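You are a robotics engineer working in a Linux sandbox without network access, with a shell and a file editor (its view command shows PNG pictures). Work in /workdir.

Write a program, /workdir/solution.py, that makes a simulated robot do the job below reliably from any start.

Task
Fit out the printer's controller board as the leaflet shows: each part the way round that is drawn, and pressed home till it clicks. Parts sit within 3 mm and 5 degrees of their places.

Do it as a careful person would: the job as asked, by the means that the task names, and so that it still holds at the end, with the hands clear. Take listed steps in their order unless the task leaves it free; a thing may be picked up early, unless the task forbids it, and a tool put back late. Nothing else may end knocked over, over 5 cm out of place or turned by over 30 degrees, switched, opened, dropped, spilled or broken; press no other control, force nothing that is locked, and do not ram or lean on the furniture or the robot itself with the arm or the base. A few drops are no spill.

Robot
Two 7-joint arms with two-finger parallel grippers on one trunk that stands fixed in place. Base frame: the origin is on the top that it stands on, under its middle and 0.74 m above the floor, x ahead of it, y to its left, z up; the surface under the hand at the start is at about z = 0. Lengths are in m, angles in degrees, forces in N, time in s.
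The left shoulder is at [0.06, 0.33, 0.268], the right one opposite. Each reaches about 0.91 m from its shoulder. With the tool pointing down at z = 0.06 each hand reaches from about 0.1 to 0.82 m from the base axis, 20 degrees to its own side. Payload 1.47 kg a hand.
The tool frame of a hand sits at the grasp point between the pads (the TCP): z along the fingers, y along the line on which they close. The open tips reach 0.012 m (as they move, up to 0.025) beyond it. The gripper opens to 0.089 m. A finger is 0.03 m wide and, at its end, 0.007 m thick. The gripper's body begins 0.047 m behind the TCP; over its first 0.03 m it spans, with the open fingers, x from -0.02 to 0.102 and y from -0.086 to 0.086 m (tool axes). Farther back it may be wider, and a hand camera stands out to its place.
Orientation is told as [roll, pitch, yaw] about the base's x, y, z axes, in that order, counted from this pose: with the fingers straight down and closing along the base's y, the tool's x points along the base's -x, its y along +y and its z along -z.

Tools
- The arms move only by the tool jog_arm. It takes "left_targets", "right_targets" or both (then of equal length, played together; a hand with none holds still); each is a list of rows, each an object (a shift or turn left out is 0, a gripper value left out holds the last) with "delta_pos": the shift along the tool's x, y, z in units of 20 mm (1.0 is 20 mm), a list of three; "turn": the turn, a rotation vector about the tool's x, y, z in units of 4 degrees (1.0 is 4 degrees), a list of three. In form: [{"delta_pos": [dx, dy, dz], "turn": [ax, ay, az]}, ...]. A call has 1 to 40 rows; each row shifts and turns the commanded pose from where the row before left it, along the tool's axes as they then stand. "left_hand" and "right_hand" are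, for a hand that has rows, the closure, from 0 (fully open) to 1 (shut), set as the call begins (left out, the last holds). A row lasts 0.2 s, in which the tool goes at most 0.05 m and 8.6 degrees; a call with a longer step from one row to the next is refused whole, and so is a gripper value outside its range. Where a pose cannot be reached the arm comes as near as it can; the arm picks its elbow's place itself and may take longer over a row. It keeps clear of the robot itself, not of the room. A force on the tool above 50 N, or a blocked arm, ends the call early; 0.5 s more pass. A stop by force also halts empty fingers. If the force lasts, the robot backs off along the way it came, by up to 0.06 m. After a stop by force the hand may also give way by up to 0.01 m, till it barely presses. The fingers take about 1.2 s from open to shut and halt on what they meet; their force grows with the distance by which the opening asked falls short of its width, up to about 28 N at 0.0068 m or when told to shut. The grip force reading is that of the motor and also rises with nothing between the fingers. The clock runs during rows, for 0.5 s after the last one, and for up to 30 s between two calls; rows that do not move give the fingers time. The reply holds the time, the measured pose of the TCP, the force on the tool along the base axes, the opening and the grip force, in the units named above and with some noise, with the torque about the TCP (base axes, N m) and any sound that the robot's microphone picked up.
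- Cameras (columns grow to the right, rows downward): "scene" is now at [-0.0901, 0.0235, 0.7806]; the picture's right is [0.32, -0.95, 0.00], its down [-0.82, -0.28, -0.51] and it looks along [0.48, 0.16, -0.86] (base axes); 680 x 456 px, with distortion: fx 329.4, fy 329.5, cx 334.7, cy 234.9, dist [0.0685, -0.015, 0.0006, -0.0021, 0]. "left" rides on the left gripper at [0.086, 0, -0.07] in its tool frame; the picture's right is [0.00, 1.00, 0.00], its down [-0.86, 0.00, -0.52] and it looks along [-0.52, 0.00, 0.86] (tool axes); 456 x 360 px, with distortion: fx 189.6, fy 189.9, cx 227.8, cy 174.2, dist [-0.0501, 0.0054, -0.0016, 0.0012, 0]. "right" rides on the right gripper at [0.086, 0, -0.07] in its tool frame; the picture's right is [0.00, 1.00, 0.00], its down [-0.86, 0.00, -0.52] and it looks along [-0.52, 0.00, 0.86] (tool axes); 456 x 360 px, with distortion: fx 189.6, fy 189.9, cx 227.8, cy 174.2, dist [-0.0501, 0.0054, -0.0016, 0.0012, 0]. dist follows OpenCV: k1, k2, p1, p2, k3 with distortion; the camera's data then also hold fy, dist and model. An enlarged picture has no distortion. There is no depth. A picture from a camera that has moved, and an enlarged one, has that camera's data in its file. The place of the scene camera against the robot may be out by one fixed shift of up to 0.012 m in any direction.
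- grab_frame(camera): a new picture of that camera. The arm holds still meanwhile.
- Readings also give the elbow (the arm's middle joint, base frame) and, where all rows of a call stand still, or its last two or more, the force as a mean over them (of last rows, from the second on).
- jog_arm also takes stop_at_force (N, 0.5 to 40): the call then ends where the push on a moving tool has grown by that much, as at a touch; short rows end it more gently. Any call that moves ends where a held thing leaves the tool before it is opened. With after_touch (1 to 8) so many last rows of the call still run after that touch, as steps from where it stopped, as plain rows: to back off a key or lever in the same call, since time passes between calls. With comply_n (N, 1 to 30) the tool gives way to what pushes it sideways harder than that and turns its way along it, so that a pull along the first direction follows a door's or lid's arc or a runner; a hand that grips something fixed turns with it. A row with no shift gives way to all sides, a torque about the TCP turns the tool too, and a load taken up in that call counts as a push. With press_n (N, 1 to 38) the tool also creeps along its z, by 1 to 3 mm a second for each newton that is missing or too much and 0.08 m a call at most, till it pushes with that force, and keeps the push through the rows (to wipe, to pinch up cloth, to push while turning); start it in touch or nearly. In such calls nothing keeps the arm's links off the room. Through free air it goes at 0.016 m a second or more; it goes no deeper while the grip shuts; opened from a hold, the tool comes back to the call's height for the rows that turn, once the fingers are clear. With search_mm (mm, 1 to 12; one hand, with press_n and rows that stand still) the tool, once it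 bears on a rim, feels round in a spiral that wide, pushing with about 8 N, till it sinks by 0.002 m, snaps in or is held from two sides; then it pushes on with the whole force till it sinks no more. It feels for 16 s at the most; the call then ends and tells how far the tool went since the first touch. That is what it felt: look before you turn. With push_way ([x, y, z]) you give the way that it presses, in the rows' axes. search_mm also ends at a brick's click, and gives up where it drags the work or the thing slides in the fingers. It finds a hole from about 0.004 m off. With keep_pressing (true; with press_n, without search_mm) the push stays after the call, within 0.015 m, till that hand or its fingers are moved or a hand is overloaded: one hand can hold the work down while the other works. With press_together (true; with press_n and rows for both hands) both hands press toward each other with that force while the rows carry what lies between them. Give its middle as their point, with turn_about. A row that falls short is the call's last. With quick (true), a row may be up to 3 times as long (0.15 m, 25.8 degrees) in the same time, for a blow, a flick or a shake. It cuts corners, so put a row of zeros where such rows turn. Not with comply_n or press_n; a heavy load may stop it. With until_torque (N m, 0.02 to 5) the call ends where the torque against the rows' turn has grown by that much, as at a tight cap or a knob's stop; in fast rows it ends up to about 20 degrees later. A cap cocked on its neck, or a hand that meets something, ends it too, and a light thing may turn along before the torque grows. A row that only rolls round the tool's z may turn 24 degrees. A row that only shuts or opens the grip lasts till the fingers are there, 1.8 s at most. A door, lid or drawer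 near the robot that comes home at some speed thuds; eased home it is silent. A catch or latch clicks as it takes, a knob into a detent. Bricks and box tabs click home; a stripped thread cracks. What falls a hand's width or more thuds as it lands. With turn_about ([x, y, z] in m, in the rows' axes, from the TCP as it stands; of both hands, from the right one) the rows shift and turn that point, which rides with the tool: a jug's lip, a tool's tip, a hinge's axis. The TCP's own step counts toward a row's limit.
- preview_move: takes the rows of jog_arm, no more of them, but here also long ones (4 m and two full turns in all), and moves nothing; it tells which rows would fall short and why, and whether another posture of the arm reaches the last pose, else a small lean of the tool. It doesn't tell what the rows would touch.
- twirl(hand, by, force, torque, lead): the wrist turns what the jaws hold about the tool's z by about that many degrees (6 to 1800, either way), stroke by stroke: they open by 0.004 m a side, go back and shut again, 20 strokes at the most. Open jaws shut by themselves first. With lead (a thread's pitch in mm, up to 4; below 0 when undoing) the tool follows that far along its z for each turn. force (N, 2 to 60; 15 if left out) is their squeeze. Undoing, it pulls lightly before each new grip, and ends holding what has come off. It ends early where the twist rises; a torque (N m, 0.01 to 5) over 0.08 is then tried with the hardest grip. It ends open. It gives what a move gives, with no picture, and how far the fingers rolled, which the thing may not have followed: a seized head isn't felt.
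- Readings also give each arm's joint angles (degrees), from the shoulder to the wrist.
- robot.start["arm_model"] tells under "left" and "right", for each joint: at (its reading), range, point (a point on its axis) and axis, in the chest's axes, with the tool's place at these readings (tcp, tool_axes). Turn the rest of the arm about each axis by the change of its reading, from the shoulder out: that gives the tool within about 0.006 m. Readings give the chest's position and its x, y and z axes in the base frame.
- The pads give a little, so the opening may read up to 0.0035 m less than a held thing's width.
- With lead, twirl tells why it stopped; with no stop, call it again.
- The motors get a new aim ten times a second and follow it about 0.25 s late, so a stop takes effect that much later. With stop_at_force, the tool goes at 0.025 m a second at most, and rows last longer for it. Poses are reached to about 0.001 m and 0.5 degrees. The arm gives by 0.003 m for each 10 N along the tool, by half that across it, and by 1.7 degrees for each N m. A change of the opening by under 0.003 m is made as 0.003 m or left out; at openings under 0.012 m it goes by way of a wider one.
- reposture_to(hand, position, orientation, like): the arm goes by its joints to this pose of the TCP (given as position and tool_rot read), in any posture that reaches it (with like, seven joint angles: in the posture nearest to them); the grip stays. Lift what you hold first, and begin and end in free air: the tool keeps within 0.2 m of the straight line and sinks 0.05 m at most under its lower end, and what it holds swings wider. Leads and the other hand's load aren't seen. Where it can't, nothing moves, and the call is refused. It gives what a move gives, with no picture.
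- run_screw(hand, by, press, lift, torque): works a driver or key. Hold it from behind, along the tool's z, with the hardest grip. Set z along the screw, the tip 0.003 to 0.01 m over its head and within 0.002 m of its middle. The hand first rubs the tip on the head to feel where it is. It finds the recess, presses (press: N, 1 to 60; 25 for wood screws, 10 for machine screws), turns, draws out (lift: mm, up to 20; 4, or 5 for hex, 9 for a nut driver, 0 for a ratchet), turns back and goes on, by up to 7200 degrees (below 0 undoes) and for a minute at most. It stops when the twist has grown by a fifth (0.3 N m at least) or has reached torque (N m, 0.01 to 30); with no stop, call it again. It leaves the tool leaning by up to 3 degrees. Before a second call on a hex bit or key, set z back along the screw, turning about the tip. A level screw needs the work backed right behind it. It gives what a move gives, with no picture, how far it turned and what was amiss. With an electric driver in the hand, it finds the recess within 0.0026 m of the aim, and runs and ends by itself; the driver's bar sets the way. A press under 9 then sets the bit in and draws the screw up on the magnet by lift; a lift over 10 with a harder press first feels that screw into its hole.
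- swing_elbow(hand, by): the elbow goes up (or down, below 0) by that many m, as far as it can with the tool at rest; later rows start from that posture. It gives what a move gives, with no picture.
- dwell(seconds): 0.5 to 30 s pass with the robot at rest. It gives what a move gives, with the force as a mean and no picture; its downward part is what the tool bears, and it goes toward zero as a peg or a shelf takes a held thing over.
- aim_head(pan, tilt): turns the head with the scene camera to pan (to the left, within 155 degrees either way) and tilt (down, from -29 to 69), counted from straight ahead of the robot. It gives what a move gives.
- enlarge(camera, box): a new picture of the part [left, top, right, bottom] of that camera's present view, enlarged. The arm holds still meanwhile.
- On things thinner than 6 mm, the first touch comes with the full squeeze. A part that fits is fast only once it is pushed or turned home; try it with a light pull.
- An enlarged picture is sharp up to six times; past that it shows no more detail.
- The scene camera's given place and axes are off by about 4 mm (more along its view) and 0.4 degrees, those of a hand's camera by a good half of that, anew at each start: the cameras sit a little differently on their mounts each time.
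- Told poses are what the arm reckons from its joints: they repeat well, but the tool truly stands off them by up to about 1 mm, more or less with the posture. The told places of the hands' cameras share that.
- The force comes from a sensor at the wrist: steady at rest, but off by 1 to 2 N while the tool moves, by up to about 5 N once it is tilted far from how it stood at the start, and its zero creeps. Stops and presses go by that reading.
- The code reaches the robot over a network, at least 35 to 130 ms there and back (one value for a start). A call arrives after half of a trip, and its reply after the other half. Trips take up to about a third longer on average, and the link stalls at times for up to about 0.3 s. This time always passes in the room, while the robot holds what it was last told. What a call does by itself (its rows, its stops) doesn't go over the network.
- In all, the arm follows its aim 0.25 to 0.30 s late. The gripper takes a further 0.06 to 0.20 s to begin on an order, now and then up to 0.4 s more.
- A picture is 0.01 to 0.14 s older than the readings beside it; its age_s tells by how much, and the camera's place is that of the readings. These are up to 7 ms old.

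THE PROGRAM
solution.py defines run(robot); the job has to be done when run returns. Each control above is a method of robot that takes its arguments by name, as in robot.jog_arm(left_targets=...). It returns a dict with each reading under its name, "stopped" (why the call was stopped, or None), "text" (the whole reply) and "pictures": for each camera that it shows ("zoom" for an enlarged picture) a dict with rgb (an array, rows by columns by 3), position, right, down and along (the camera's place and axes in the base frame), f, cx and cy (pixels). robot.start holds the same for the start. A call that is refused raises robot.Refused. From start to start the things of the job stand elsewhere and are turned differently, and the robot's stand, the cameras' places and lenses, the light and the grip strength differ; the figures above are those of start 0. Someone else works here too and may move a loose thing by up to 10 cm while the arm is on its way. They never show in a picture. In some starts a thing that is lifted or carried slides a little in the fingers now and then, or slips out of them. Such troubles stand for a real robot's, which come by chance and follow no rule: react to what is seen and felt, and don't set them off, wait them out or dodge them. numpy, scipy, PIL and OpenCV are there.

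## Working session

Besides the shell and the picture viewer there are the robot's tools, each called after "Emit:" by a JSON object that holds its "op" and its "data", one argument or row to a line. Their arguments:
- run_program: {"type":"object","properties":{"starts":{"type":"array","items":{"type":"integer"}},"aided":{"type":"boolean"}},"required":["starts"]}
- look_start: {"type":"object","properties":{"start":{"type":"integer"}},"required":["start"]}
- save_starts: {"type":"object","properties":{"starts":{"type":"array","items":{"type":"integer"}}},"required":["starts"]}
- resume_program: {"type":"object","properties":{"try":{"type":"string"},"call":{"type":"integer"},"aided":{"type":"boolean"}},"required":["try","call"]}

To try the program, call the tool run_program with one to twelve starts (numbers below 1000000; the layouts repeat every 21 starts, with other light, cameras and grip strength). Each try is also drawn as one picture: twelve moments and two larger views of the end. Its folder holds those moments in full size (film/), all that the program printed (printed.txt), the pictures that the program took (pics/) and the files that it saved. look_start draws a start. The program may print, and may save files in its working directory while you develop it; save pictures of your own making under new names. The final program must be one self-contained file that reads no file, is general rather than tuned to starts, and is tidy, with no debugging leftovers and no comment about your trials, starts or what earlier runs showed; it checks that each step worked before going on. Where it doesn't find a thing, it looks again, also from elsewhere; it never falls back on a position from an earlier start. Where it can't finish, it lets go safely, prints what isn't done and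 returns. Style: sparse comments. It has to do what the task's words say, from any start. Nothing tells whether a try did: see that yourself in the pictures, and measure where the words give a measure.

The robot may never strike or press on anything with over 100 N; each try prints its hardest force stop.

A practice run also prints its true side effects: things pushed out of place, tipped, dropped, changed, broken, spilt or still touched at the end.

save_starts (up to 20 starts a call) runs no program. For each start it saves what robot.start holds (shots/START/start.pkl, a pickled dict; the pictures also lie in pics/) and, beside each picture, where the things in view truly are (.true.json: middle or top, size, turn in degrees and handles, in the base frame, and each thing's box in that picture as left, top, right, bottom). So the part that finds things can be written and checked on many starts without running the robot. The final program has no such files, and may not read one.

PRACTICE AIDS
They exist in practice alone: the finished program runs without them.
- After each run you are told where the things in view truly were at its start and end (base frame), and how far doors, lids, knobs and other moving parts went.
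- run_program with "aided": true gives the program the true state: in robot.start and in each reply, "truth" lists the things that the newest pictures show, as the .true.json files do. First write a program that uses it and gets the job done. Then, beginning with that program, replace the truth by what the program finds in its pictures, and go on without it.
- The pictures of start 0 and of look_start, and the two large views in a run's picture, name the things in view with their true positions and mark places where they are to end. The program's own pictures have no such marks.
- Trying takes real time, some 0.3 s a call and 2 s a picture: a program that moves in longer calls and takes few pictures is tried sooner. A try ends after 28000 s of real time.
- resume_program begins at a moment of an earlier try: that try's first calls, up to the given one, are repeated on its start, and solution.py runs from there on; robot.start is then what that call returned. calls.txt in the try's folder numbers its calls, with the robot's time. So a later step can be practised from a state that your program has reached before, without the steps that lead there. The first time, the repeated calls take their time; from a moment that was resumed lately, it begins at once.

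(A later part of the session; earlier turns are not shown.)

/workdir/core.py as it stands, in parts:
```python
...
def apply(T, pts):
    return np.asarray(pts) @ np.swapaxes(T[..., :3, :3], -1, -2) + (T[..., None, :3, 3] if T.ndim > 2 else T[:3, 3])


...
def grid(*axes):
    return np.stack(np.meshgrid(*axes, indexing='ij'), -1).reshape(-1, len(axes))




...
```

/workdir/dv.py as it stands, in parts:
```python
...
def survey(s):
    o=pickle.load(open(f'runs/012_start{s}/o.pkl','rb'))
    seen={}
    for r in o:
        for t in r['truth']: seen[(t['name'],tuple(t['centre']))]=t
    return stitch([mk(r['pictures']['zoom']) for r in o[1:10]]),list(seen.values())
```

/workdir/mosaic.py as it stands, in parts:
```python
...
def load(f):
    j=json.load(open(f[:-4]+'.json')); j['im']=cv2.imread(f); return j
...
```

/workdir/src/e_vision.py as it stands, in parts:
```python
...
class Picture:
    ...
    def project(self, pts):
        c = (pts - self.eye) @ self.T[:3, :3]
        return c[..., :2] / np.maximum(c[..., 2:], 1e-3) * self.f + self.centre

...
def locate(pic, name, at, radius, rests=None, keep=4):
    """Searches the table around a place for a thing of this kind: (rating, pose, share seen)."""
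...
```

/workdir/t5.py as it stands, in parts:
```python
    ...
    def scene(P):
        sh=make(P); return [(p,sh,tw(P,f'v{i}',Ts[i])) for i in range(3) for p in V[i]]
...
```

```bash
cd /workdir && cat src/e_vision.py src/f_space.py dv.py x1.py
```

```text
# ---------------------------------------------------------------- vision

def ramp(v, lo, hi):
    return np.clip((v - lo) / (hi - lo), 0, 1)


def tints_of(rgb):
    """How much each pixel speaks for each colour, from -1 to 1."""
    rgb = rgb.astype(np.float32)
    top, low = rgb.max(2), rgb.min(2)
    plain = rgb[(top - low < 0.2 * top) & (top > 60)]
    grey = np.median(plain, 0) if len(plain) > 0.15 * top.size else np.full(3, 130, np.float32)
    rgb = rgb * (grey.mean() / grey)
    hue, sat, top = cv2.split(cv2.cvtColor(rgb, cv2.COLOR_RGB2HSV))
    vivid, light = ramp(sat * top / (top + 25), 0.08, 0.28), top / grey.mean()
    out = [2 * vivid * ramp(np.abs(wrap(hue - h)), 1.5 * w, 0.7 * w) - 1 for h, w in HUES.values()]
    out.append(2 * ramp(light, 0.75, 0.45) * ramp(sat * top, 45, 22) - 1)
    bright = min(1.25, 250 / grey.mean())
    out.append((1 - vivid) * (ramp(light, 1.02, max(bright, 1.1)) + 0.9) - 0.9 - 0.8 * ramp(light, 0.6, 0.35))
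    out.append(0.6 * ramp(np.abs(np.log(light + 1e-3)), 0.12, 0.4) * (1 - vivid) - 0.8 * vivid)
    return np.array(out, np.float32)


class Picture:
    """A pinhole picture, with the things that may block the view in it."""

    def __init__(self, rgb, f, centre, T, blockers=(), balls=np.zeros((0, 4))):
        self.rgb, self.f, self.centre, self.T = rgb, f, np.array(centre, float), T
        self.blockers, self.balls = list(blockers), balls
        self.eye, self.size, self.cues = T[:3, 3], np.array(rgb.shape[1::-1]), None

    def project(self, pts):
        c = (pts - self.eye) @ self.T[:3, :3]
        return c[..., :2] / np.maximum(c[..., 2:], 1e-3) * self.f + self.centre

    def ground(self, uv, z=0.0):
        ray = np.concatenate([(uv - self.centre) / self.f, np.ones_like(uv[..., :1])], -1) @ self.T[:3, :3].T
        return self.eye + ray * (z - self.eye[2]) / np.minimum(ray[..., 2:], -1e-3)

    def pixel(self, point):
        """The size of a pixel at that point."""
        return max((point - self.eye) @ self.T[:3, 2], 0.02) / self.f

    def framed(self, pts, border=1):
        uv = self.project(pts)
        return ((uv > border) & (uv < self.size - 1 - border)).all(-1)

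    def shows(self, pts):
        keep = self.framed(pts)
        if len(self.balls):
            to, way = self.balls[:, :3] - self.eye, unit(pts - self.eye)
            along = np.clip(way @ to.T, 0, norm(pts - self.eye)[:, None])
            keep &= ((to ** 2).sum(1) - 2 * along * (way @ to.T) + along ** 2 > self.balls[:, 3] ** 2).all(1)
        for shape, T in self.blockers:
            local = apply(inv(T), np.vstack([pts[keep], self.eye]))
            keep[keep] = ~shape.hides(local[:-1], local[-1])
        return keep

    def window(self, point, reach, pixel):
        """The surroundings of a point, at no finer a scale than the given pixel size."""
        half = 1.25 * reach / self.pixel(point) + 4
        lo = np.clip(self.project(point) - half, 0, self.size - 8).astype(int)
        hi = np.clip(self.project(point) + half, lo + 8, self.size).astype(int)
        k = min(1.0, self.pixel(point) / pixel)
        k = max(k, 6 / (hi - lo).min())
        rgb = cv2.resize(self.rgb[lo[1]:hi[1], lo[0]:hi[0]], None, fx=k, fy=k, interpolation=cv2.INTER_AREA)
        ray = unit(point - self.eye)

        def off_line(p):
            return norm(p - self.eye - ray * np.clip((p - self.eye) @ ray, 0, norm(point - self.eye))[..., None])

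        near = [(shape, T) for shape, T in self.blockers if off_line(apply(T, shape.middle)) < shape.radius + reach]
        balls = self.balls[off_line(self.balls[:, :3]) < self.balls[:, 3] + reach]
        return Picture(rgb, self.f * k, (self.centre - lo + 0.5) * k - 0.5, self.T, near, balls)

    def evidence(self):
        """The colour maps, then maps of the edges that run in each of eight directions."""
        if self.cues is None:
            soft = cv2.GaussianBlur(self.rgb.astype(np.float32), (0, 0), 0.6)
            gx, gy = cv2.Sobel(soft, -1, 1, 0) / 8, cv2.Sobel(soft, -1, 0, 1) / 8
            level = 0.035 * cv2.blur(soft.max(2), (5, 5)) + 2.5
            edges = []
            for a in np.arange(8) * np.pi / 8:
                across, along = norm(gx * np.cos(a) + gy * np.sin(a)), norm(gy * np.cos(a) - gx * np.sin(a))
                g = np.maximum(across - along, 0) / level
                edges.append(g * g / (1 + g * g))
            edges = [e - 0.7 * cv2.blur(e, (9, 9)) - 0.08 for e in edges]
            self.cues = np.pad(np.concatenate([tints_of(self.rgb), np.array(edges, np.float32)]), ((0, 0), (1, 1), (1, 1)))
        return self.cues

    def outline(self, shape, T):
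        """The visible edge points of a shape, where they fall in the picture, and the normals there."""
        pts, way = shape.outline(apply(inv(T), self.eye))
        pts, way = apply(T, pts), way @ T[:3, :3].T
        uv = self.project(pts)
        run = (self.project(pts + way * 1e-4) - uv) / 1e-4 * self.pixel(apply(T, shape.middle))
        return pts, uv, unit(run)[:, ::-1] * (1, -1), np.minimum(norm(run), 1)


def rate(pic, shape, T, shifts=np.zeros((1, 3))):
    """How well the picture bears out the shape at T, for each of the shifts, and how much of it is in view."""
    pts, _, normal, length = pic.outline(shape, T)
    spots, area, colour = shape.surface(apply(inv(T), pic.eye))
    way = np.round(np.arctan2(normal[:, 1], normal[:, 0]) / np.pi * 8).astype(int) % 8 + len(COLOURS)
    pts, layer = np.vstack([pts, apply(T, spots)]), np.r_[way, colour]
    weight = np.r_[length * shape.step / shape.radius / 6, area / shape.radius ** 2 / 1.5]
    clear = pic.shows(pts)
    seen = weight[clear].sum() / (weight.sum() + 1e-9)
    if len(shifts) > 1:
        clear |= ~pic.framed(pts)
    cues = pic.evidence()
    R = pic.T[:3, :3].astype(np.float32)
    c = (np.float32(pts[clear] - pic.eye) @ R).T[:, None] + (np.float32(shifts) @ R).T[:, :, None]
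    u, v = (np.clip(c[i] / np.maximum(c[2], 1e-3) * pic.f + (pic.centre[i] + 1.5), 0, pic.size[i] + 1).astype(np.int32)
            for i in (0, 1))
    return cues[layer[clear], v, u] @ weight[clear], seen


def fit(pics, shape, T, spread, slack, prior=None):
    """Pulls the shape's edges onto those in the pictures, from up to slack away.

    spread is a 6 x n basis of the likely errors of the prior pose: shifts and turns about the shape's middle.
    Returns the pose and the share of the visible edges that were found.
    """
    prior = T if prior is None else prior
    found = 0.0
    for shrink in (1, 1, 0.7, 0.5, 0.35, 0.25, 0.25):
        mid = apply(T, shape.middle)
        rows, misses, weights, hits = [], [], [], []
        for pic in pics:
            pts, uv, normal, length = pic.outline(shape, T)
            keep = pic.shows(pts) & (length > 0.3)
            if keep.sum() < 8:
                continue
            pts, uv, normal = pts[keep], uv[keep], normal[keep]
            depth = (pts - pic.eye) @ pic.T[:3, 2]
            width = max(slack * shrink / pic.pixel(mid), 1.0)
            miss, trust = nearest_edges(pic, uv, normal, width)
            pull = np.c_[normal, -((uv - pic.centre) * normal).sum(1) / pic.f] @ pic.T[:3, :3].T
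            rows.append(np.c_[pull, np.cross(pts - mid, pull)] @ spread)
            misses.append(miss * depth / pic.f)
            noise = np.hypot(0.25 * MM, 0.8 * pic.pixel(mid))
            weights.append(trust / (1 + (miss / width * 1.5) ** 2) ** 2 / noise ** 2)
            hits.append((trust > 0.3) & (np.abs(miss) < max(1.0, 0.3 * MM / pic.pixel(mid))))
        if not rows:
            break
        J, miss, w = np.vstack(rows), np.concatenate(misses), np.concatenate(weights)
        off = np.r_[mid - apply(prior, shape.middle), Rotation.from_matrix(T[:3, :3] @ prior[:3, :3].T).as_rotvec()]
        step = spread @ np.linalg.solve((J.T * w) @ J + np.eye(J.shape[1]), (J.T * w) @ miss - np.linalg.pinv(spread) @ off)
        R = Rotation.from_rotvec(step[3:]).as_matrix()
        T = pose(R, mid + step[:3] - R @ mid) @ T
        found = np.concatenate(hits).mean()
    return T, found


def nearest_edges(pic, uv, normal, width):
    """For each point, how far along its normal the likeliest edge lies (pixels), and how clear that is."""
    t = np.arange(-np.ceil(2 * width) - 2, np.ceil(2 * width) + 2.1, 0.5)
    strip = 0
    for aside in (-1, 0, 1):
        at = np.float32((uv + aside * normal[:, ::-1] * (1, -1))[:, None] + t[:, None] * normal[:, None])
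        strip = strip + cv2.remap(pic.rgb, at, None, cv2.INTER_LINEAR, borderMode=cv2.BORDER_REPLICATE) / np.float32(3)
    g = norm(strip[:, 3:] - strip[:, :-3]) / (0.06 * (strip[:, 3:] + strip[:, :-3]).max(2) + 6)
    t = (t[3:] + t[:-3])[1:-1] / 2
    before, peak, after = g[:, :-2], g[:, 1:-1], g[:, 2:]
    clear = peak ** 2 / (1 + peak ** 2) * (peak >= before) * (peak > after)
    pick = np.arange(len(uv)), np.argmax(clear * peak ** 0.3 * np.exp(-0.5 * (t / width) ** 2), 1)
    fine = 0.25 * (after - before)[pick] / np.maximum((2 * peak - before - after)[pick], 1e-6)
    return t[pick[1]] + np.clip(fine, -0.25, 0.25), clear[pick]


def doubt(shift, turn, R=np.eye(3)):
    """A basis for fit: likely shifts (mm) along and turns (degrees) about the axes R."""
    S = np.kron(np.eye(2), R) * np.r_[np.multiply(shift, MM), np.radians(turn)]
    return S[:, norm(S.T) > 0]


def search(pic, shape, guesses, shifts, spread, keep=4):
    """The best pose of a shape among the guesses and their shifts, refined: (rating, pose, share seen)."""
    mid = apply(guesses[0], shape.middle)
    reach = shape.radius + norm(shifts).max()
    coarse = pic.window(mid, reach, 0.75 * shape.step)
    tried = []
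    for T in guesses:
        marks = rate(coarse, shape, T, shifts)[0]
        tried.append((marks.max(), shifted(T, shifts[marks.argmax()])))
    tried.sort(key=lambda t: -t[0])
    starts = []
    for _, T in tried:
        if len(starts) < keep and all(angle(T, S) > 15 or gap(T, S) > shape.radius / 2 for S in starts):
            starts.append(T)
    close, best = pic.window(mid, reach, 0.3 * shape.step), []
    for T in starts:
        T = fit([close], shape, T, spread, shape.step)[0]
        mark, seen = rate(close, shape, T)
        best.append((mark[0], T, seen))
    return max(best, key=lambda t: t[0])


def stitch(pics):
    """One picture from tiles that were taken from one place."""
    f = min(p.f for p in pics)
    lo = np.min([-p.centre * f / p.f for p in pics], 0)
    hi = np.max([(p.size - 1 - p.centre) * f / p.f for p in pics], 0)
    rgb = np.zeros((*(hi - lo).astype(int)[::-1], 3), np.uint8)
    rgb[:] = np.median(pics[len(pics) // 2].rgb, (0, 1))
    for p in pics:
        k = f / p.f
        cv2.warpAffine(p.rgb, np.c_[k * np.eye(2), -k * p.centre - lo], rgb.shape[1::-1], rgb, borderMode=cv2.BORDER_TRANSPARENT)
    return Picture(rgb, f, -lo, pics[0].T, pics[0].blockers, pics[0].balls)


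def disc_of_shifts(radius, step):
    shifts = grid(*[np.arange(-np.ceil(radius / step), radius / step + 1) * step] * 2, [0])
    return shifts[norm(shifts) < radius + step / 2]


def locate(pic, name, at, radius, rests=None, keep=4):
    """Searches the table around a place for a thing of this kind: (rating, pose, share seen)."""
    kind = KINDS[name]
    step = max(0.9 * kind.shape.step, 1.2 * pic.pixel(at))
    turn = 360 / kind.turns
    yaws = np.arange(0, turn, turn / np.ceil(turn / np.degrees(2 * step / kind.shape.radius)))
    guesses = np.concatenate([flat(at[0], at[1], yaws) @ rest for rest in rests or kind.rests])
    far = pic.pixel(at) / MM
    return search(pic, kind.shape, guesses, disc_of_shifts(radius, step), doubt((5, 5, 0.5 + far), (0.5, 0.5, 10)), keep)


def hints(pic, name, at, radius):
    """Places on the table, near the given one, where the picture has the colour of this kind; the best first."""
    kind = KINDS[name]
    specks = kind.colour in ('white', 'black')
    size = 0.022 if specks else np.prod(np.sort(kind.shape.hi - kind.shape.lo)[1:]) ** 0.5
    cell = size / 12
    side = np.arange(-radius - size, radius + size, cell)
    height = {'pillar': 0.036, 'board': 0.04, 'holder': 0.018}.get(name, 0.008)
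    cells = (grid(side, side, [height]) + at * (1, 1, 0)).reshape(len(side), len(side), 3)
    small = pic.window(at, 2 * (radius + size), cell)
    plan = cv2.remap(small.rgb, np.float32(small.project(cells)), None, cv2.INTER_LINEAR, borderMode=cv2.BORDER_REPLICATE)
    tints = tints_of(plan) / 2 + 0.5
    if specks:
        light = np.log(plan.max(2) + np.float32(10))
        speck = cv2.morphologyEx(light, cv2.MORPH_CLOSE, cv2.getStructuringElement(cv2.MORPH_ELLIPSE, (7, 7))) - light
        strength = cv2.GaussianBlur(speck + 0.3 * tints[COLOURS.index('black')] * (name != 'pillar'), (0, 0), 1)
        strength -= 2 * cv2.blur(speck, (25, 25))
    else:
        tint = tints[COLOURS.index(kind.colour)]
        strength = cv2.GaussianBlur(tint, (0, 0), 3) - cv2.GaussianBlur(tint, (0, 0), 12)
    if size < 0.05:
        strength *= ramp(cv2.blur(1 - tints[:len(HUES) + 1].max(0), (37, 37)), 0.25, 0.6)
    top = (strength == cv2.dilate(strength, np.ones((9, 9)))) & (strength > 0.03)
    places = cells[top][np.argsort(-strength[top])]
    return places[pic.shows(places) & (norm((places - at)[:, :2]) < radius + cell)]


# ---------------------------------------------------------------- clearance

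# Balls (x, y, z, radius) that cover each link of the left arm, in the link's axes; the right arm is its mirror image.
LINKS = {1: [(0, 0, 0, 58), (0, -60, 0, 62), (0, -50, 65, 60), (0, -15, 135, 58)],
         2: [(0, 0, 195, 52), (25, 0, 250, 54), (52, 0, 293, 52)],
         3: [(0, 45, 0, 50), (0, 88, 0, 50), (-35, 90, 50, 50), (-70, 72, 100, 52), (-77, 20, 122, 54)],
         4: [(0, 0, -160, 46), (0, 25, -105, 50), (0, 52, -50, 44), (0, 50, 0, 46)],
         5: [(0, 0, 0, 46), (-40, 0, 0, 48), (-76, 0, 0, 48), (-76, 0, 50, 46)]}
BODY = [(0, 0, -150, 48), *[(2, y, z, 36) for y in (-22, 22) for z in (-118, -90)],
        *[(4, y, -66, 28) for y in (-28, 0, 28)], *[(-44, -5, z, 22) for z in (-90, -112)],
        (94, 0, -81, 27), (66, 0, -102, 15), (45, 0, -122, 15)]


def hand_balls(width):
    tip, half = tip_reach(width) / MM, width / MM / 2
    side = [(x, half + 3.4, tip - z, 3.6) for x in np.linspace(-12.4, 12.4, 6) for z in (3.5, 8.5)]
    side += [(x, half + 3.4, tip - z, 3.8) for x in (-12.4, 12.4) for z in (14, 20, 26, 32)]
    side += [(x, half + y, tip - 1.2, 1.2) for x in (-14.3, 14.3) for y in (1.2, 5.6)]
    side += [(x, half + 7.5, tip - z, 7) for x in (-4, 4) for z in (15.5, 24, 32)]
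    side += [(x, y, z, 12) for x in (-6, 6) for y, z in ((half + 11, tip - 44), (half + 27, tip - 53), (half + 41, tip - 64))]
    side = np.array(side)
    return np.vstack([BODY, side, side * (1, -1, 1, 1)]) * MM


def place(T, balls):
    at = apply(T, balls[:, :3])
    return np.concatenate([at, np.broadcast_to(balls[:, 3:], at.shape[:-1] + (1,))], -1)


def arm_balls(hand, q):
    F, mirror = frames(hand, q), np.array([1, -SIGN[hand][0], 1, 1]) * MM
    return np.concatenate([place(F[i], balls * mirror) for i, balls in LINKS.items()], -2)
from core import *
import pickle,time
def mk(p):
    R=Rotation.from_matrix(np.array([p['right'],p['down'],p['along']]).T).as_matrix()
    return Picture(np.ascontiguousarray(p['rgb']),p['f'],(p['cx'],p['cy']),pose(R,p['position']))
def draw(pic,items,centre=None,half=0.022,size=330,text=None):
    if centre is None: centre=apply(items[0][1],items[0][0].middle)
    c=pic.project(centre); k=size/(2*half/pic.pixel(centre))
    M=np.array([[k,0,size/2-k*c[0]],[0,k,size/2-k*c[1]]])
    im=cv2.warpAffine(np.ascontiguousarray(pic.rgb[...,::-1]),M,(size,size),flags=cv2.INTER_CUBIC)
    for sh,T in items:
        pts,uv,n,l=pic.outline(sh,T); ok=pic.shows(pts)
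        for p in uv[ok]*k+M[:,2]: cv2.circle(im,tuple(np.round(p*16).astype(int)),12,(255,0,255),-1,cv2.LINE_AA,4)
    if text: cv2.putText(im,text,(3,14),0,0.45,(0,255,255),1,cv2.LINE_AA)
    return im
def sheet(ims,name,cols=4):
    ims=list(ims)
    while len(ims)%cols: ims.append(np.zeros_like(ims[0]))
    cv2.imwrite(name,np.vstack([np.hstack(ims[i:i+cols]) for i in range(0,len(ims),cols)]),[1,90])
def survey(s):
    o=pickle.load(open(f'runs/012_start{s}/o.pkl','rb'))
    seen={}
    for r in o:
        for t in r['truth']: seen[(t['name'],tuple(t['centre']))]=t
    return stitch([mk(r['pictures']['zoom']) for r in o[1:10]]),list(seen.values())


import pickle
def run(robot):
    st = dict(robot.start); out = {}
    def up(r): st.update(r); return r
    def Q(h): return np.array(st[h + '_joint angles'])
    def TT(h): return pose(Rotation.from_euler('xyz', st[h + '_tool_rot'], degrees=True).as_matrix() @ DOWN, st[h + '_position'])
    def goq(h, q, T=None):
        T = forward(h, q) if T is None else T
        r = up(robot.reposture_to(hand=h, position=T[:3, 3].tolist(), orientation=Rotation.from_matrix(T[:3, :3] @ DOWN).as_euler('xyz', degrees=True).tolist(), like=list(map(float, q))))
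        if r['stopped']: print('STOP', r['stopped'])
    def go(h, T):
        qs = postures(h, T); el = frames(h, qs)[3][:, 2, 3]
        c = np.abs(qs - Q(h)).max(1) + 0.5 * np.abs(qs[:, 2]) - 400 * el
        goq(h, qs[c.argmin()], T)
    def grip(h, w):
        up(robot.jog_arm(**{h + '_targets': [{}] * 6, h + '_hand': float(np.clip(1 - w / 0.0887, 0, 1))}))
    def zoom(h, P, half=38):
        c = apply(inv(TT(h)), P) - [0.086, 0, -0.07]
        z = c @ [-0.519, 0, 0.855]; x = c[1] / z; y = c @ [-0.855, 0, -0.519] / z
        p = robot.start['pictures'][h]; f = p['f']
        u, v, hv = p['cx'] + f * x, p['cy'] + f * y, half * 360 / 456
        u = np.clip(u, half, 456 - half); v = np.clip(v, hv, 360 - hv)
        r = robot.enlarge(camera=h, box=[int(u - half), int(v - hv), int(u + half), int(v + hv)])
        return dict(r['pictures']['zoom'], tool=TT(h), width=st[h + '_width'], q=Q(h), truth=r['truth'])
    def szoom(P, half=57):
        p = robot.grab_frame(camera='scene')['pictures']['scene']
        d = P - p['position']; z = d @ p['along']; u = p['cx'] + p['f'] * (d @ p['right']) / z; v = p['cy'] + p['f'] * (d @ p['down']) / z
        return dict(robot.enlarge(camera='scene', box=[int(u - half), int(v - half * .67), int(u + half), int(v + half * .67)])['pictures']['zoom'], state={k: v for k, v in st.items() if k not in ('pictures', 'truth')})
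    def park(h):
        q = np.array([20, -12, 0, 40, 0, 150, 0.]); q[6] = np.clip(Q(h)[6], -140, 140); goq(h, q)
    up(robot.jog_arm(**{h + '_targets': [{'delta_pos': [0, 0, -(0.40 - st[h + '_position'][2]) / 0.02 / 4]}] * 4 for h in HANDS}))
    for h in HANDS: park(h)
    up(robot.aim_head(pan=0, tilt=60))
    for h, P in (('left', (0.36, 0.27, 0.12)), ('right', (0.25, -0.36, 0.14))):
        go(h, pose(DOWN, P)); out['f' + h] = []
        for w in (0.089, 0.06, 0.045, 0.03, 0.02, 0.012, 0):
            grip(h, w); out['f' + h].append(zoom(h, apply(TT(h), [0, 0, 0.012]), 100 if w > 0.05 else 62 if w > 0.025 else 45))
        grip(h, 0.089)
        name, C, yaws = ('bridge', np.array([0.445, 0.205, 0.008]), (-45, 20, 135)) if h == 'left' else ('holder', np.array([0.358, -0.335, 0.01]), (180, 90, -90))
        out[name] = []
        for yaw in yaws:
            R = rot(2, yaw) @ DOWN
            go(h, pose(R, C - R @ [0.0, 0, 0.10]))
            grip(h, 0.089)
            out[name].append([zoom(h, C, 150)] + [zoom(h, C + k * (np.array([0.05, 0.05, 0]) if h == 'left' else np.array([0, -0.045, 0])), 50) for k in (-1, 0, 1)])
        grip(h, 0.018)
        park(h)
    H = np.array([0.3, 0.08, 0.2])
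    RA = rot(0, -45) @ rot(2, 90) @ DOWN; RB = rot(0, 45) @ DOWN
    print(RA.round(2), RB.round(2))
    go('left', pose(RA, H - RA @ [0.018, 0, 0.022]))
    go('right', pose(RB, H - RB @ [0, 0, 0.024 + 0.04]))
    out['h'] = [szoom(H, 200)]
    for d in (0.02, 0.01, 0.005, 0.003, 0.002, 0.002, 0.002):
        r = up(robot.jog_arm(right_targets=[{'delta_pos': [0, 0, d / 0.02]}], stop_at_force=6))
        print(d, (apply(inv(pose(RB, H)), apply(TT('right'), [0, 0, 0.0253])) * 1000).round(1), r['stopped'], r['right_contact_force'], r['left_contact_force'])
        if d == 0.003: print(r['text']); out['h'] += [szoom(H), zoom('right', H, 60), zoom('left', H, 60)]
        if r['stopped']: break
    pickle.dump(out, open('o.pkl', 'wb'))
```

View /workdir/start0/pics/000_scene.png

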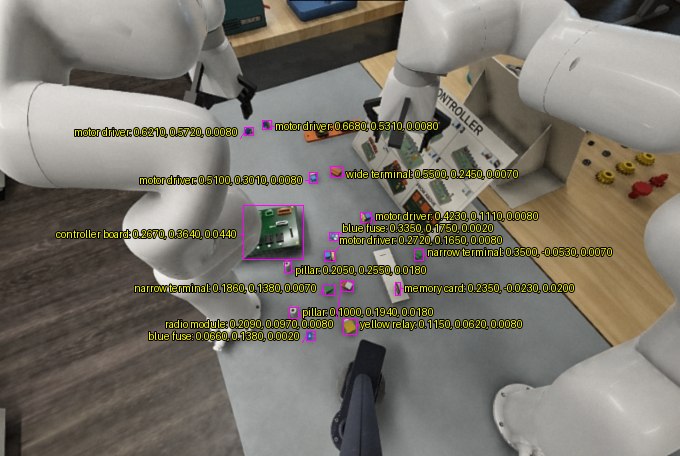

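```bash
cd /workdir && ls tmp runs runs/012_start0 && cat t8.py t9.py && cat survey.py && python - <<'E'
import json,glob
for s in range(20):
    d=json.load(open(glob.glob(f'shots/{s}/pics/*scene.true.json')[0]))
    if s==0: print(json.dumps(d)[:900])
E
```

```text
runs:
002_start1
003_start1
004_start1
005_start1
006_start1
007_start1
008_start2
009_start2
010_start0
010_start1
010_start12
010_start9
011_start12
011_start9
012_start0
012_start1
012_start11
012_start12
012_start13
012_start14
012_start18
012_start19
012_start2
012_start4
012_start6
012_start9
013_start6

runs/012_start0:
calls.txt
film
film.png
o.pkl
pics
printed.txt
solution.py

tmp:
a.jpg
m0.jpg
m1.jpg
m2.jpg
mos0.jpg
mos1.jpg
mos11.jpg
mos12.jpg
mos13.jpg
mos14.jpg
mos18.jpg
mos19.jpg
mos2.jpg
mos4.jpg
mos6.jpg
mos9.jpg
o1
o2
from dv import *
import sys
NM={'motor driver':'driver','blue fuse':'fuse','yellow relay':'relay','radio module':'radio','memory card':'card','controller board':'board'}
C=np.array([0.4,0.05,0])
for s in (0,1,2,4,6,9,11,12,13,14,18,19):
    pic,tr=survey(s); t=time.time(); out=[]
    for name in ('board','driver','fuse','radio','narrow terminal','wide terminal','relay','pillar'):
        H=hints(pic,name,C,0.7)
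        rk=[]
        for x in tr:
            if NM.get(x['name'],x['name'])==name:
                d=norm((H-x['centre'])[:,:2]); rk.append(f"{d.argmin()}" if d.min()<(0.05 if name=='board' else 0.022) else 'X')
        out.append(f"{name[:4]}:{','.join(rk)}/{len(H)}")
    print(s,*out,round(time.time()-t,1))
from dv import *
import sys
C=np.array([0.4,0.05,0]); ims=[]
for s in map(int,sys.argv[1:]):
    pic,tr=survey(s); t=time.time(); out=[]
    res=[locate(pic,'leaflet',np.array([x,y,0]),0.15,keep=1) for x,y in grid(np.arange(0.3,0.8,0.2),np.arange(-0.4,0.5,0.2))]
    m,T,seen=max(res,key=lambda r:r[0]); pic.blockers.append((KINDS['leaflet'].shape,T)); out.append(f'leaf {m:.2f} {time.time()-t:.0f}s'); t=time.time()
    items=[(KINDS['leaflet'].shape,T)]
    for name,n,rad in (('board',3,0.09),('bridge',4,0.08),('holder',12,0.062)):
        K=KINDS[name]; H=hints(pic,name,C,0.7)[:n]
        if name=='holder': H=[h for h in hints(pic,name,C,0.7) if all(norm(h[:2]-apply(T,sh.middle)[:2])>0.1 for sh,T in items[1:])][:n]
        res=[locate(pic,name,h*(1,1,0),rad,K.rests[:1],keep=2) for h in H]
        o=np.argsort([-r[0] for r in res]); m,T,seen=res[o[0]]; items.append((K.shape,T)); 
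        far=[res[i][0] for i in o if gap(res[i][1],T)>0.05]
        out.append(f'{name} {m:.2f} (hint {o[0]}, next {far[0] if far else 0:.2f}, seen {seen:.2f}) {time.time()-t:.0f}s'); t=time.time()
        if name!='holder': pic.blockers.append((K.shape,T))
    print(s,*out,sep=' | ',flush=True); pic.blockers=[]
    ims+=[draw(pic,[it],half=0.12,size=220) for it in items[1:]]
sheet(ims,f'tmp/a{sys.argv[1]}.jpg',9)
"""Fits out the printer's controller board as its leaflet shows."""
import itertools

import cv2
import numpy as np
from scipy.spatial.transform import Rotation

MM = 0.001
X, Y, Z = np.eye(3)


# ---------------------------------------------------------------- geometry

def rot(axis, deg):
    """Rotation (or a stack of them) about the x, y or z axis, given as 0, 1 or 2."""
    a = np.radians(deg)
    c, s = np.cos(a), np.sin(a)
    i, j = (axis + 1) % 3, (axis + 2) % 3
    R = np.zeros(np.shape(a) + (3, 3))
    R[..., axis, axis] = 1
    R[..., i, i], R[..., j, j], R[..., i, j], R[..., j, i] = c, c, -s, s
    return R


def pose(R=np.eye(3), p=(0, 0, 0)):
    T = np.zeros(np.broadcast_shapes(np.shape(R)[:-2], np.shape(p)[:-1]) + (4, 4))
    T[..., :3, :3], T[..., :3, 3], T[..., 3, 3] = R, p, 1
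    return T


def inv(T):
    Rt = np.swapaxes(T[..., :3, :3], -1, -2)
    return pose(Rt, -(Rt @ T[..., :3, 3:])[..., 0])


def apply(T, pts):
    return np.asarray(pts) @ np.swapaxes(T[..., :3, :3], -1, -2) + (T[..., None, :3, 3] if T.ndim > 2 else T[:3, 3])


def shifted(T, d):
    return pose(T[..., :3, :3], T[..., :3, 3] + d)


def flat(x, y, yaw, z=0.0):
    return pose(rot(2, yaw), np.stack(np.broadcast_arrays(x, y, z), -1))


def norm(v):
    return np.linalg.norm(v, axis=-1)


def unit(v):
    return v / (norm(v)[..., None] + 1e-12)


def angle(Ta, Tb):
    c = ((Ta[..., :3, :3] * Tb[..., :3, :3]).sum((-1, -2)) - 1) / 2
    return np.degrees(np.arccos(np.clip(c, -1, 1)))


def gap(Ta, Tb):
    return norm(Ta[..., :3, 3] - Tb[..., :3, 3])


def heading(T):
    return np.degrees(np.arctan2(T[1, 0], T[0, 0]))


def wrap(deg):
    return (deg + 180) % 360 - 180


def between(Ta, Tb, f):
    turn = Rotation.from_matrix(Ta[:3, :3].T @ Tb[:3, :3]).as_rotvec()
    f = np.asarray(f, float)[:, None]
    return pose(Ta[:3, :3] @ Rotation.from_rotvec(f * turn).as_matrix(), Ta[:3, 3] + f * (Tb[:3, 3] - Ta[:3, 3]))


def grid(*axes):
    return np.stack(np.meshgrid(*axes, indexing='ij'), -1).reshape(-1, len(axes))


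# ---------------------------------------------------------------- arm kinematics

HANDS = ('left', 'right')
SHOULDER = {'left': np.array([0.06, 0.33, 0.268]), 'right': np.array([0.06, -0.33, 0.268])}
SIGN = {'left': np.array([-1, 1, -1, 1, -1, 1, -1]), 'right': np.ones(7)}
LOW = np.array([-175, -116, -175, -3, -175, -95, -175.0])
HIGH = np.array([175, 118, 175, 181, 175, 178, 175.0])
UPPER, FORE, WRIST = np.array([[0.0525, 0, 0.293], [-0.0775, 0, 0.3425], [-0.076, 0, 0.097]])
TOOL = 0.1498
DOWN = np.diag([-1.0, 1.0, -1.0])


def frames(hand, q):
    """Axes and origins of the seven links and of the tool, for one or many postures."""
    q = np.asarray(q, float) * SIGN[hand]
    R, p = np.eye(3), np.broadcast_to(SHOULDER[hand], q.shape[:-1] + (3,))
    out = []
    for i, step in enumerate((None, None, None, UPPER, FORE, None, WRIST)):
        if step is not None:
            p = p + R @ step
        R = R @ rot(1 if i % 2 else 2, q[..., i])
        out.append(pose(R, p))
    return out + [pose(R @ rot(2, 180), p + R[..., 2] * TOOL)]


def forward(hand, q):
    return frames(hand, q)[-1]


def postures(hand, T, rolls=np.arange(-168, 169, 4.0), margin=6):
    """All joint solutions for the tool pose T, one family for each angle of the last joint."""
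    q7 = np.repeat(rolls, 2) * SIGN[hand][6]
    R6 = T[:3, :3] @ rot(2, 180 - q7)
    d = T[:3, 3] - T[:3, 2] * TOOL - R6 @ WRIST - SHOULDER[hand]
    a, b = norm(UPPER), norm(FORE)
    bend = (norm(d) ** 2 - a * a - b * b) / (2 * a * b)
    q4 = np.degrees(np.arccos(np.clip(bend, -1, 1)) + np.arctan2(UPPER[0], UPPER[2]) - np.arctan2(FORE[0], FORE[2]))
    E = rot(1, q4)
    v, d = unit(UPPER + E @ FORE), unit(d)
    dl = np.einsum('nji,nj->ni', R6, d)
    c = (v * E[:, :, 2]).sum(1) / np.hypot(dl[:, 0], dl[:, 2] + 1e-12)
    q6 = np.degrees(np.arctan2(-dl[:, 0], dl[:, 2]) + np.tile([1, -1], len(rolls)) * np.arccos(np.clip(c, -1, 1)))
    R5 = R6 @ rot(1, -q6)
    n, m = unit(np.cross(d, R5[:, :, 2])), unit(np.cross(v, E[:, :, 2]))
    R3 = np.stack([d, n, np.cross(d, n)], 2) @ np.stack([v, m, np.cross(v, m)], 1)
    spin = np.swapaxes(R3 @ E, 1, 2) @ R5
    q1, q3, q5 = np.degrees([np.arctan2(R3[:, 1, 2], R3[:, 0, 2]), np.arctan2(R3[:, 2, 1], -R3[:, 2, 0]),
                             np.arctan2(spin[:, 1, 0], spin[:, 0, 0])])
    q2 = np.degrees(np.arccos(np.clip(R3[:, 2, 2], -1, 1)))
    q = np.stack([q1, q2, q3, q4, q5, q6, q7], 1)[(np.abs(bend) < 0.99) & (np.abs(c) < 1)]
    q = np.concatenate([q, q * [1, -1, 1, 1, 1, 1, 1] + [180, 0, 180, 0, 0, 0, 0]]) * SIGN[hand]
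    q = (q - (LOW + HIGH) / 2 + 180) % 360 - 180 + (LOW + HIGH) / 2
    return q[((q > LOW + margin) & (q < HIGH - margin)).all(1)]


def follow(hand, q, path):
    """The postures along tool poses, by the least joint motion from q; None if it can't follow."""
    out = []
    for T in path:
        for _ in range(8):
            F = frames(hand, q)
            err = np.r_[T[:3, 3] - F[7][:3, 3], Rotation.from_matrix(T[:3, :3] @ F[7][:3, :3].T).as_rotvec()]
            if norm(err) < 3e-4:
                break
            axes = np.array([f[:3, 1 if i % 2 else 2] for i, f in enumerate(F[:7])]) * SIGN[hand][:, None]
            J = np.hstack([np.cross(axes, F[7][:3, 3] - np.array(F[:7])[:, :3, 3]), axes]).T
            q = q + np.degrees(J.T @ np.linalg.solve(J @ J.T + 1e-5 * np.eye(6), err))
        else:
            return None
        if (q < LOW + 2).any() or (q > HIGH - 2).any():
            return None
        out.append(q)
    return np.array(out)


import pickle, time
def run(robot):
    t0 = time.time()
    def goq(h, q):
        T = forward(h, q)
        return robot.reposture_to(hand=h, position=T[:3, 3].tolist(), orientation=Rotation.from_matrix(T[:3, :3] @ DOWN).as_euler('xyz', degrees=True).tolist(), like=list(map(float, q)))
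    s = robot.start
    r = robot.jog_arm(**{h + '_targets': [{'delta_pos': [0, 0, -(0.40 - s[h + '_position'][2]) / 0.02 / 4]}] * 4 for h in HANDS})
    for h in HANDS:
        q = np.array([-105, 0, 0, 105, 0, 75, 0.]); q[6] = np.clip(r[h + '_joint angles'][6], -140, 140)
        r = goq(h, q)
    r = robot.aim_head(pan=10, tilt=56)
    out = [robot.grab_frame(camera='scene')]
    for y in (50, 170, 290):
        for x in (70, 250, 430):
            out.append(robot.enlarge(camera='scene', box=[x, y - 10, x + 200, y + 124]))
    pickle.dump(out, open('o.pkl', 'wb'))
    print('real', t0 % 10000, time.time() % 10000)
{"time_s": 0.0, "things": [{"name": "controller board", "centre": [0.267, 0.364, 0.044], "size": [0.22, 0.134, 0.088], "yaw": 119.0, "tilt": 0, "foot_top_z": [0.0, 0.088], "box": [243, 205, 303, 259]}, {"name": "pillar", "centre": [0.205, 0.255, 0.018], "size": [0.015, 0.014, 0.036], "yaw": 119.0, "tilt": 0, "foot_top_z": [0.0, 0.036], "box": [284, 261, 291, 272]}, {"name": "pillar", "centre": [0.1, 0.194, 0.018], "size": [0.015, 0.014, 0.036], "yaw": -23.0, "tilt": 0, "foot_top_z": [0.0, 0.036], "box": [289, 307, 298, 318]}, {"name": "yellow relay", "centre": [0.115, 0.062, 0.008], "size": [0.016, 0.023, 0.031], "yaw": 46.0, "tilt": 90, "foot_top_z": [0.0, 0.016], "box": [343, 318, 356, 334]}, {"name": "motor driver", "centre": [0.423, 0.111, 0.008], "size": [0.015, 0.02, 0.023], "yaw": -46.0, "tilt": 93, "foot_top_z": [-0.001, 0.016], "box": [360, 212, 371, 222]}, {"name": "motor drive
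```

```bash
cd /workdir && python - <<'E'
from dv import *
ims=[]
pic,tr=survey(1)
m,T,seen=max([locate(pic,'leaflet',np.array([x,y,0]),0.15,keep=1) for x,y in grid(np.arange(0.3,0.8,0.2),np.arange(-0.4,0.5,0.2))],key=lambda r:r[0])
g=grid(np.linspace(0.3,0,750),np.linspace(-0.213,0.213,1065),[0.002])[:,[1,0,2]]
uv=pic.project(apply(T,g)).reshape(750,1065,2)
cv2.imwrite('tmp/a.jpg',cv2.remap(pic.rgb[...,::-1].copy(),np.float32(uv),None,cv2.INTER_CUBIC))
print(pic.size,pic.f)
E
ls runs/00[2-9]*/pics | head -120 | tr '\n' ' '
```

```text
[1855 1249] 959.9
runs/002_start1/pics: 000_left.json 000_left.png 000_right.json 000_right.png 000_scene.json 000_scene.png  runs/003_start1/pics: 000_left.json 000_left.png 000_right.json 000_right.png 000_scene.json 000_scene.png 005_scene.json 005_scene.png 006_zoom.json 006_zoom.png 007_zoom.json 007_zoom.png 008_zoom.json 008_zoom.png  runs/004_start1/pics: 000_left.json 000_left.png 000_right.json 000_right.png 000_scene.json 000_scene.png 005_right.json 005_right.png 006_zoom.json 006_zoom.png 007_zoom.json 007_zoom.png 008_zoom.json 008_zoom.png 009_zoom.json 009_zoom.png 010_zoom.json 010_zoom.png 011_zoom.json 011_zoom.png 012_zoom.json 012_zoom.png 013_zoom.json 013_zoom.png 014_zoom.json 014_zoom.png  runs/005_start1/pics: 000_left.json 000_left.png 000_right.json 000_right.png 000_scene.json 000_scene.png 006_right.json 006_right.png 007_zoom.json 007_zoom.png 008_zoom.json 008_zoom.png 009_zoom.json 009_zoom.png 010_zoom.json 010_zoom.png 011_zoom.json 011_zoom.png 012_zoom.json 012_zoom.png 013_zoom.json 013_zoom.png 014_zoom.json 014_zoom.png 015_zoom.json 015_zoom.png 016_zoom.json 016_zoom.png 017_zoom.json 017_zoom.png 018_zoom.json 018_zoom.png 019_zoom.json 019_zoom.png 020_zoom.json 020_zoom.png 021_zoom.json 021_zoom.png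 022_zoom.json 022_zoom.png 023_zoom.json 023_zoom.png 024_zoom.json 024_zoom.png 025_zoom.json 025_zoom.png 026_zoom.json 026_zoom.png 027_zoom.json 027_zoom.png 028_zoom.json 028_zoom.png 029_zoom.json 029_zoom.png 030_zoom.json 030_zoom.png 031_zoom.json 031_zoom.png  runs/006_start1/pics: 000_left.json 000_left.png 000_right.json 000_right.png 000_scene.json 000_scene.png 005_zoom.json 
```

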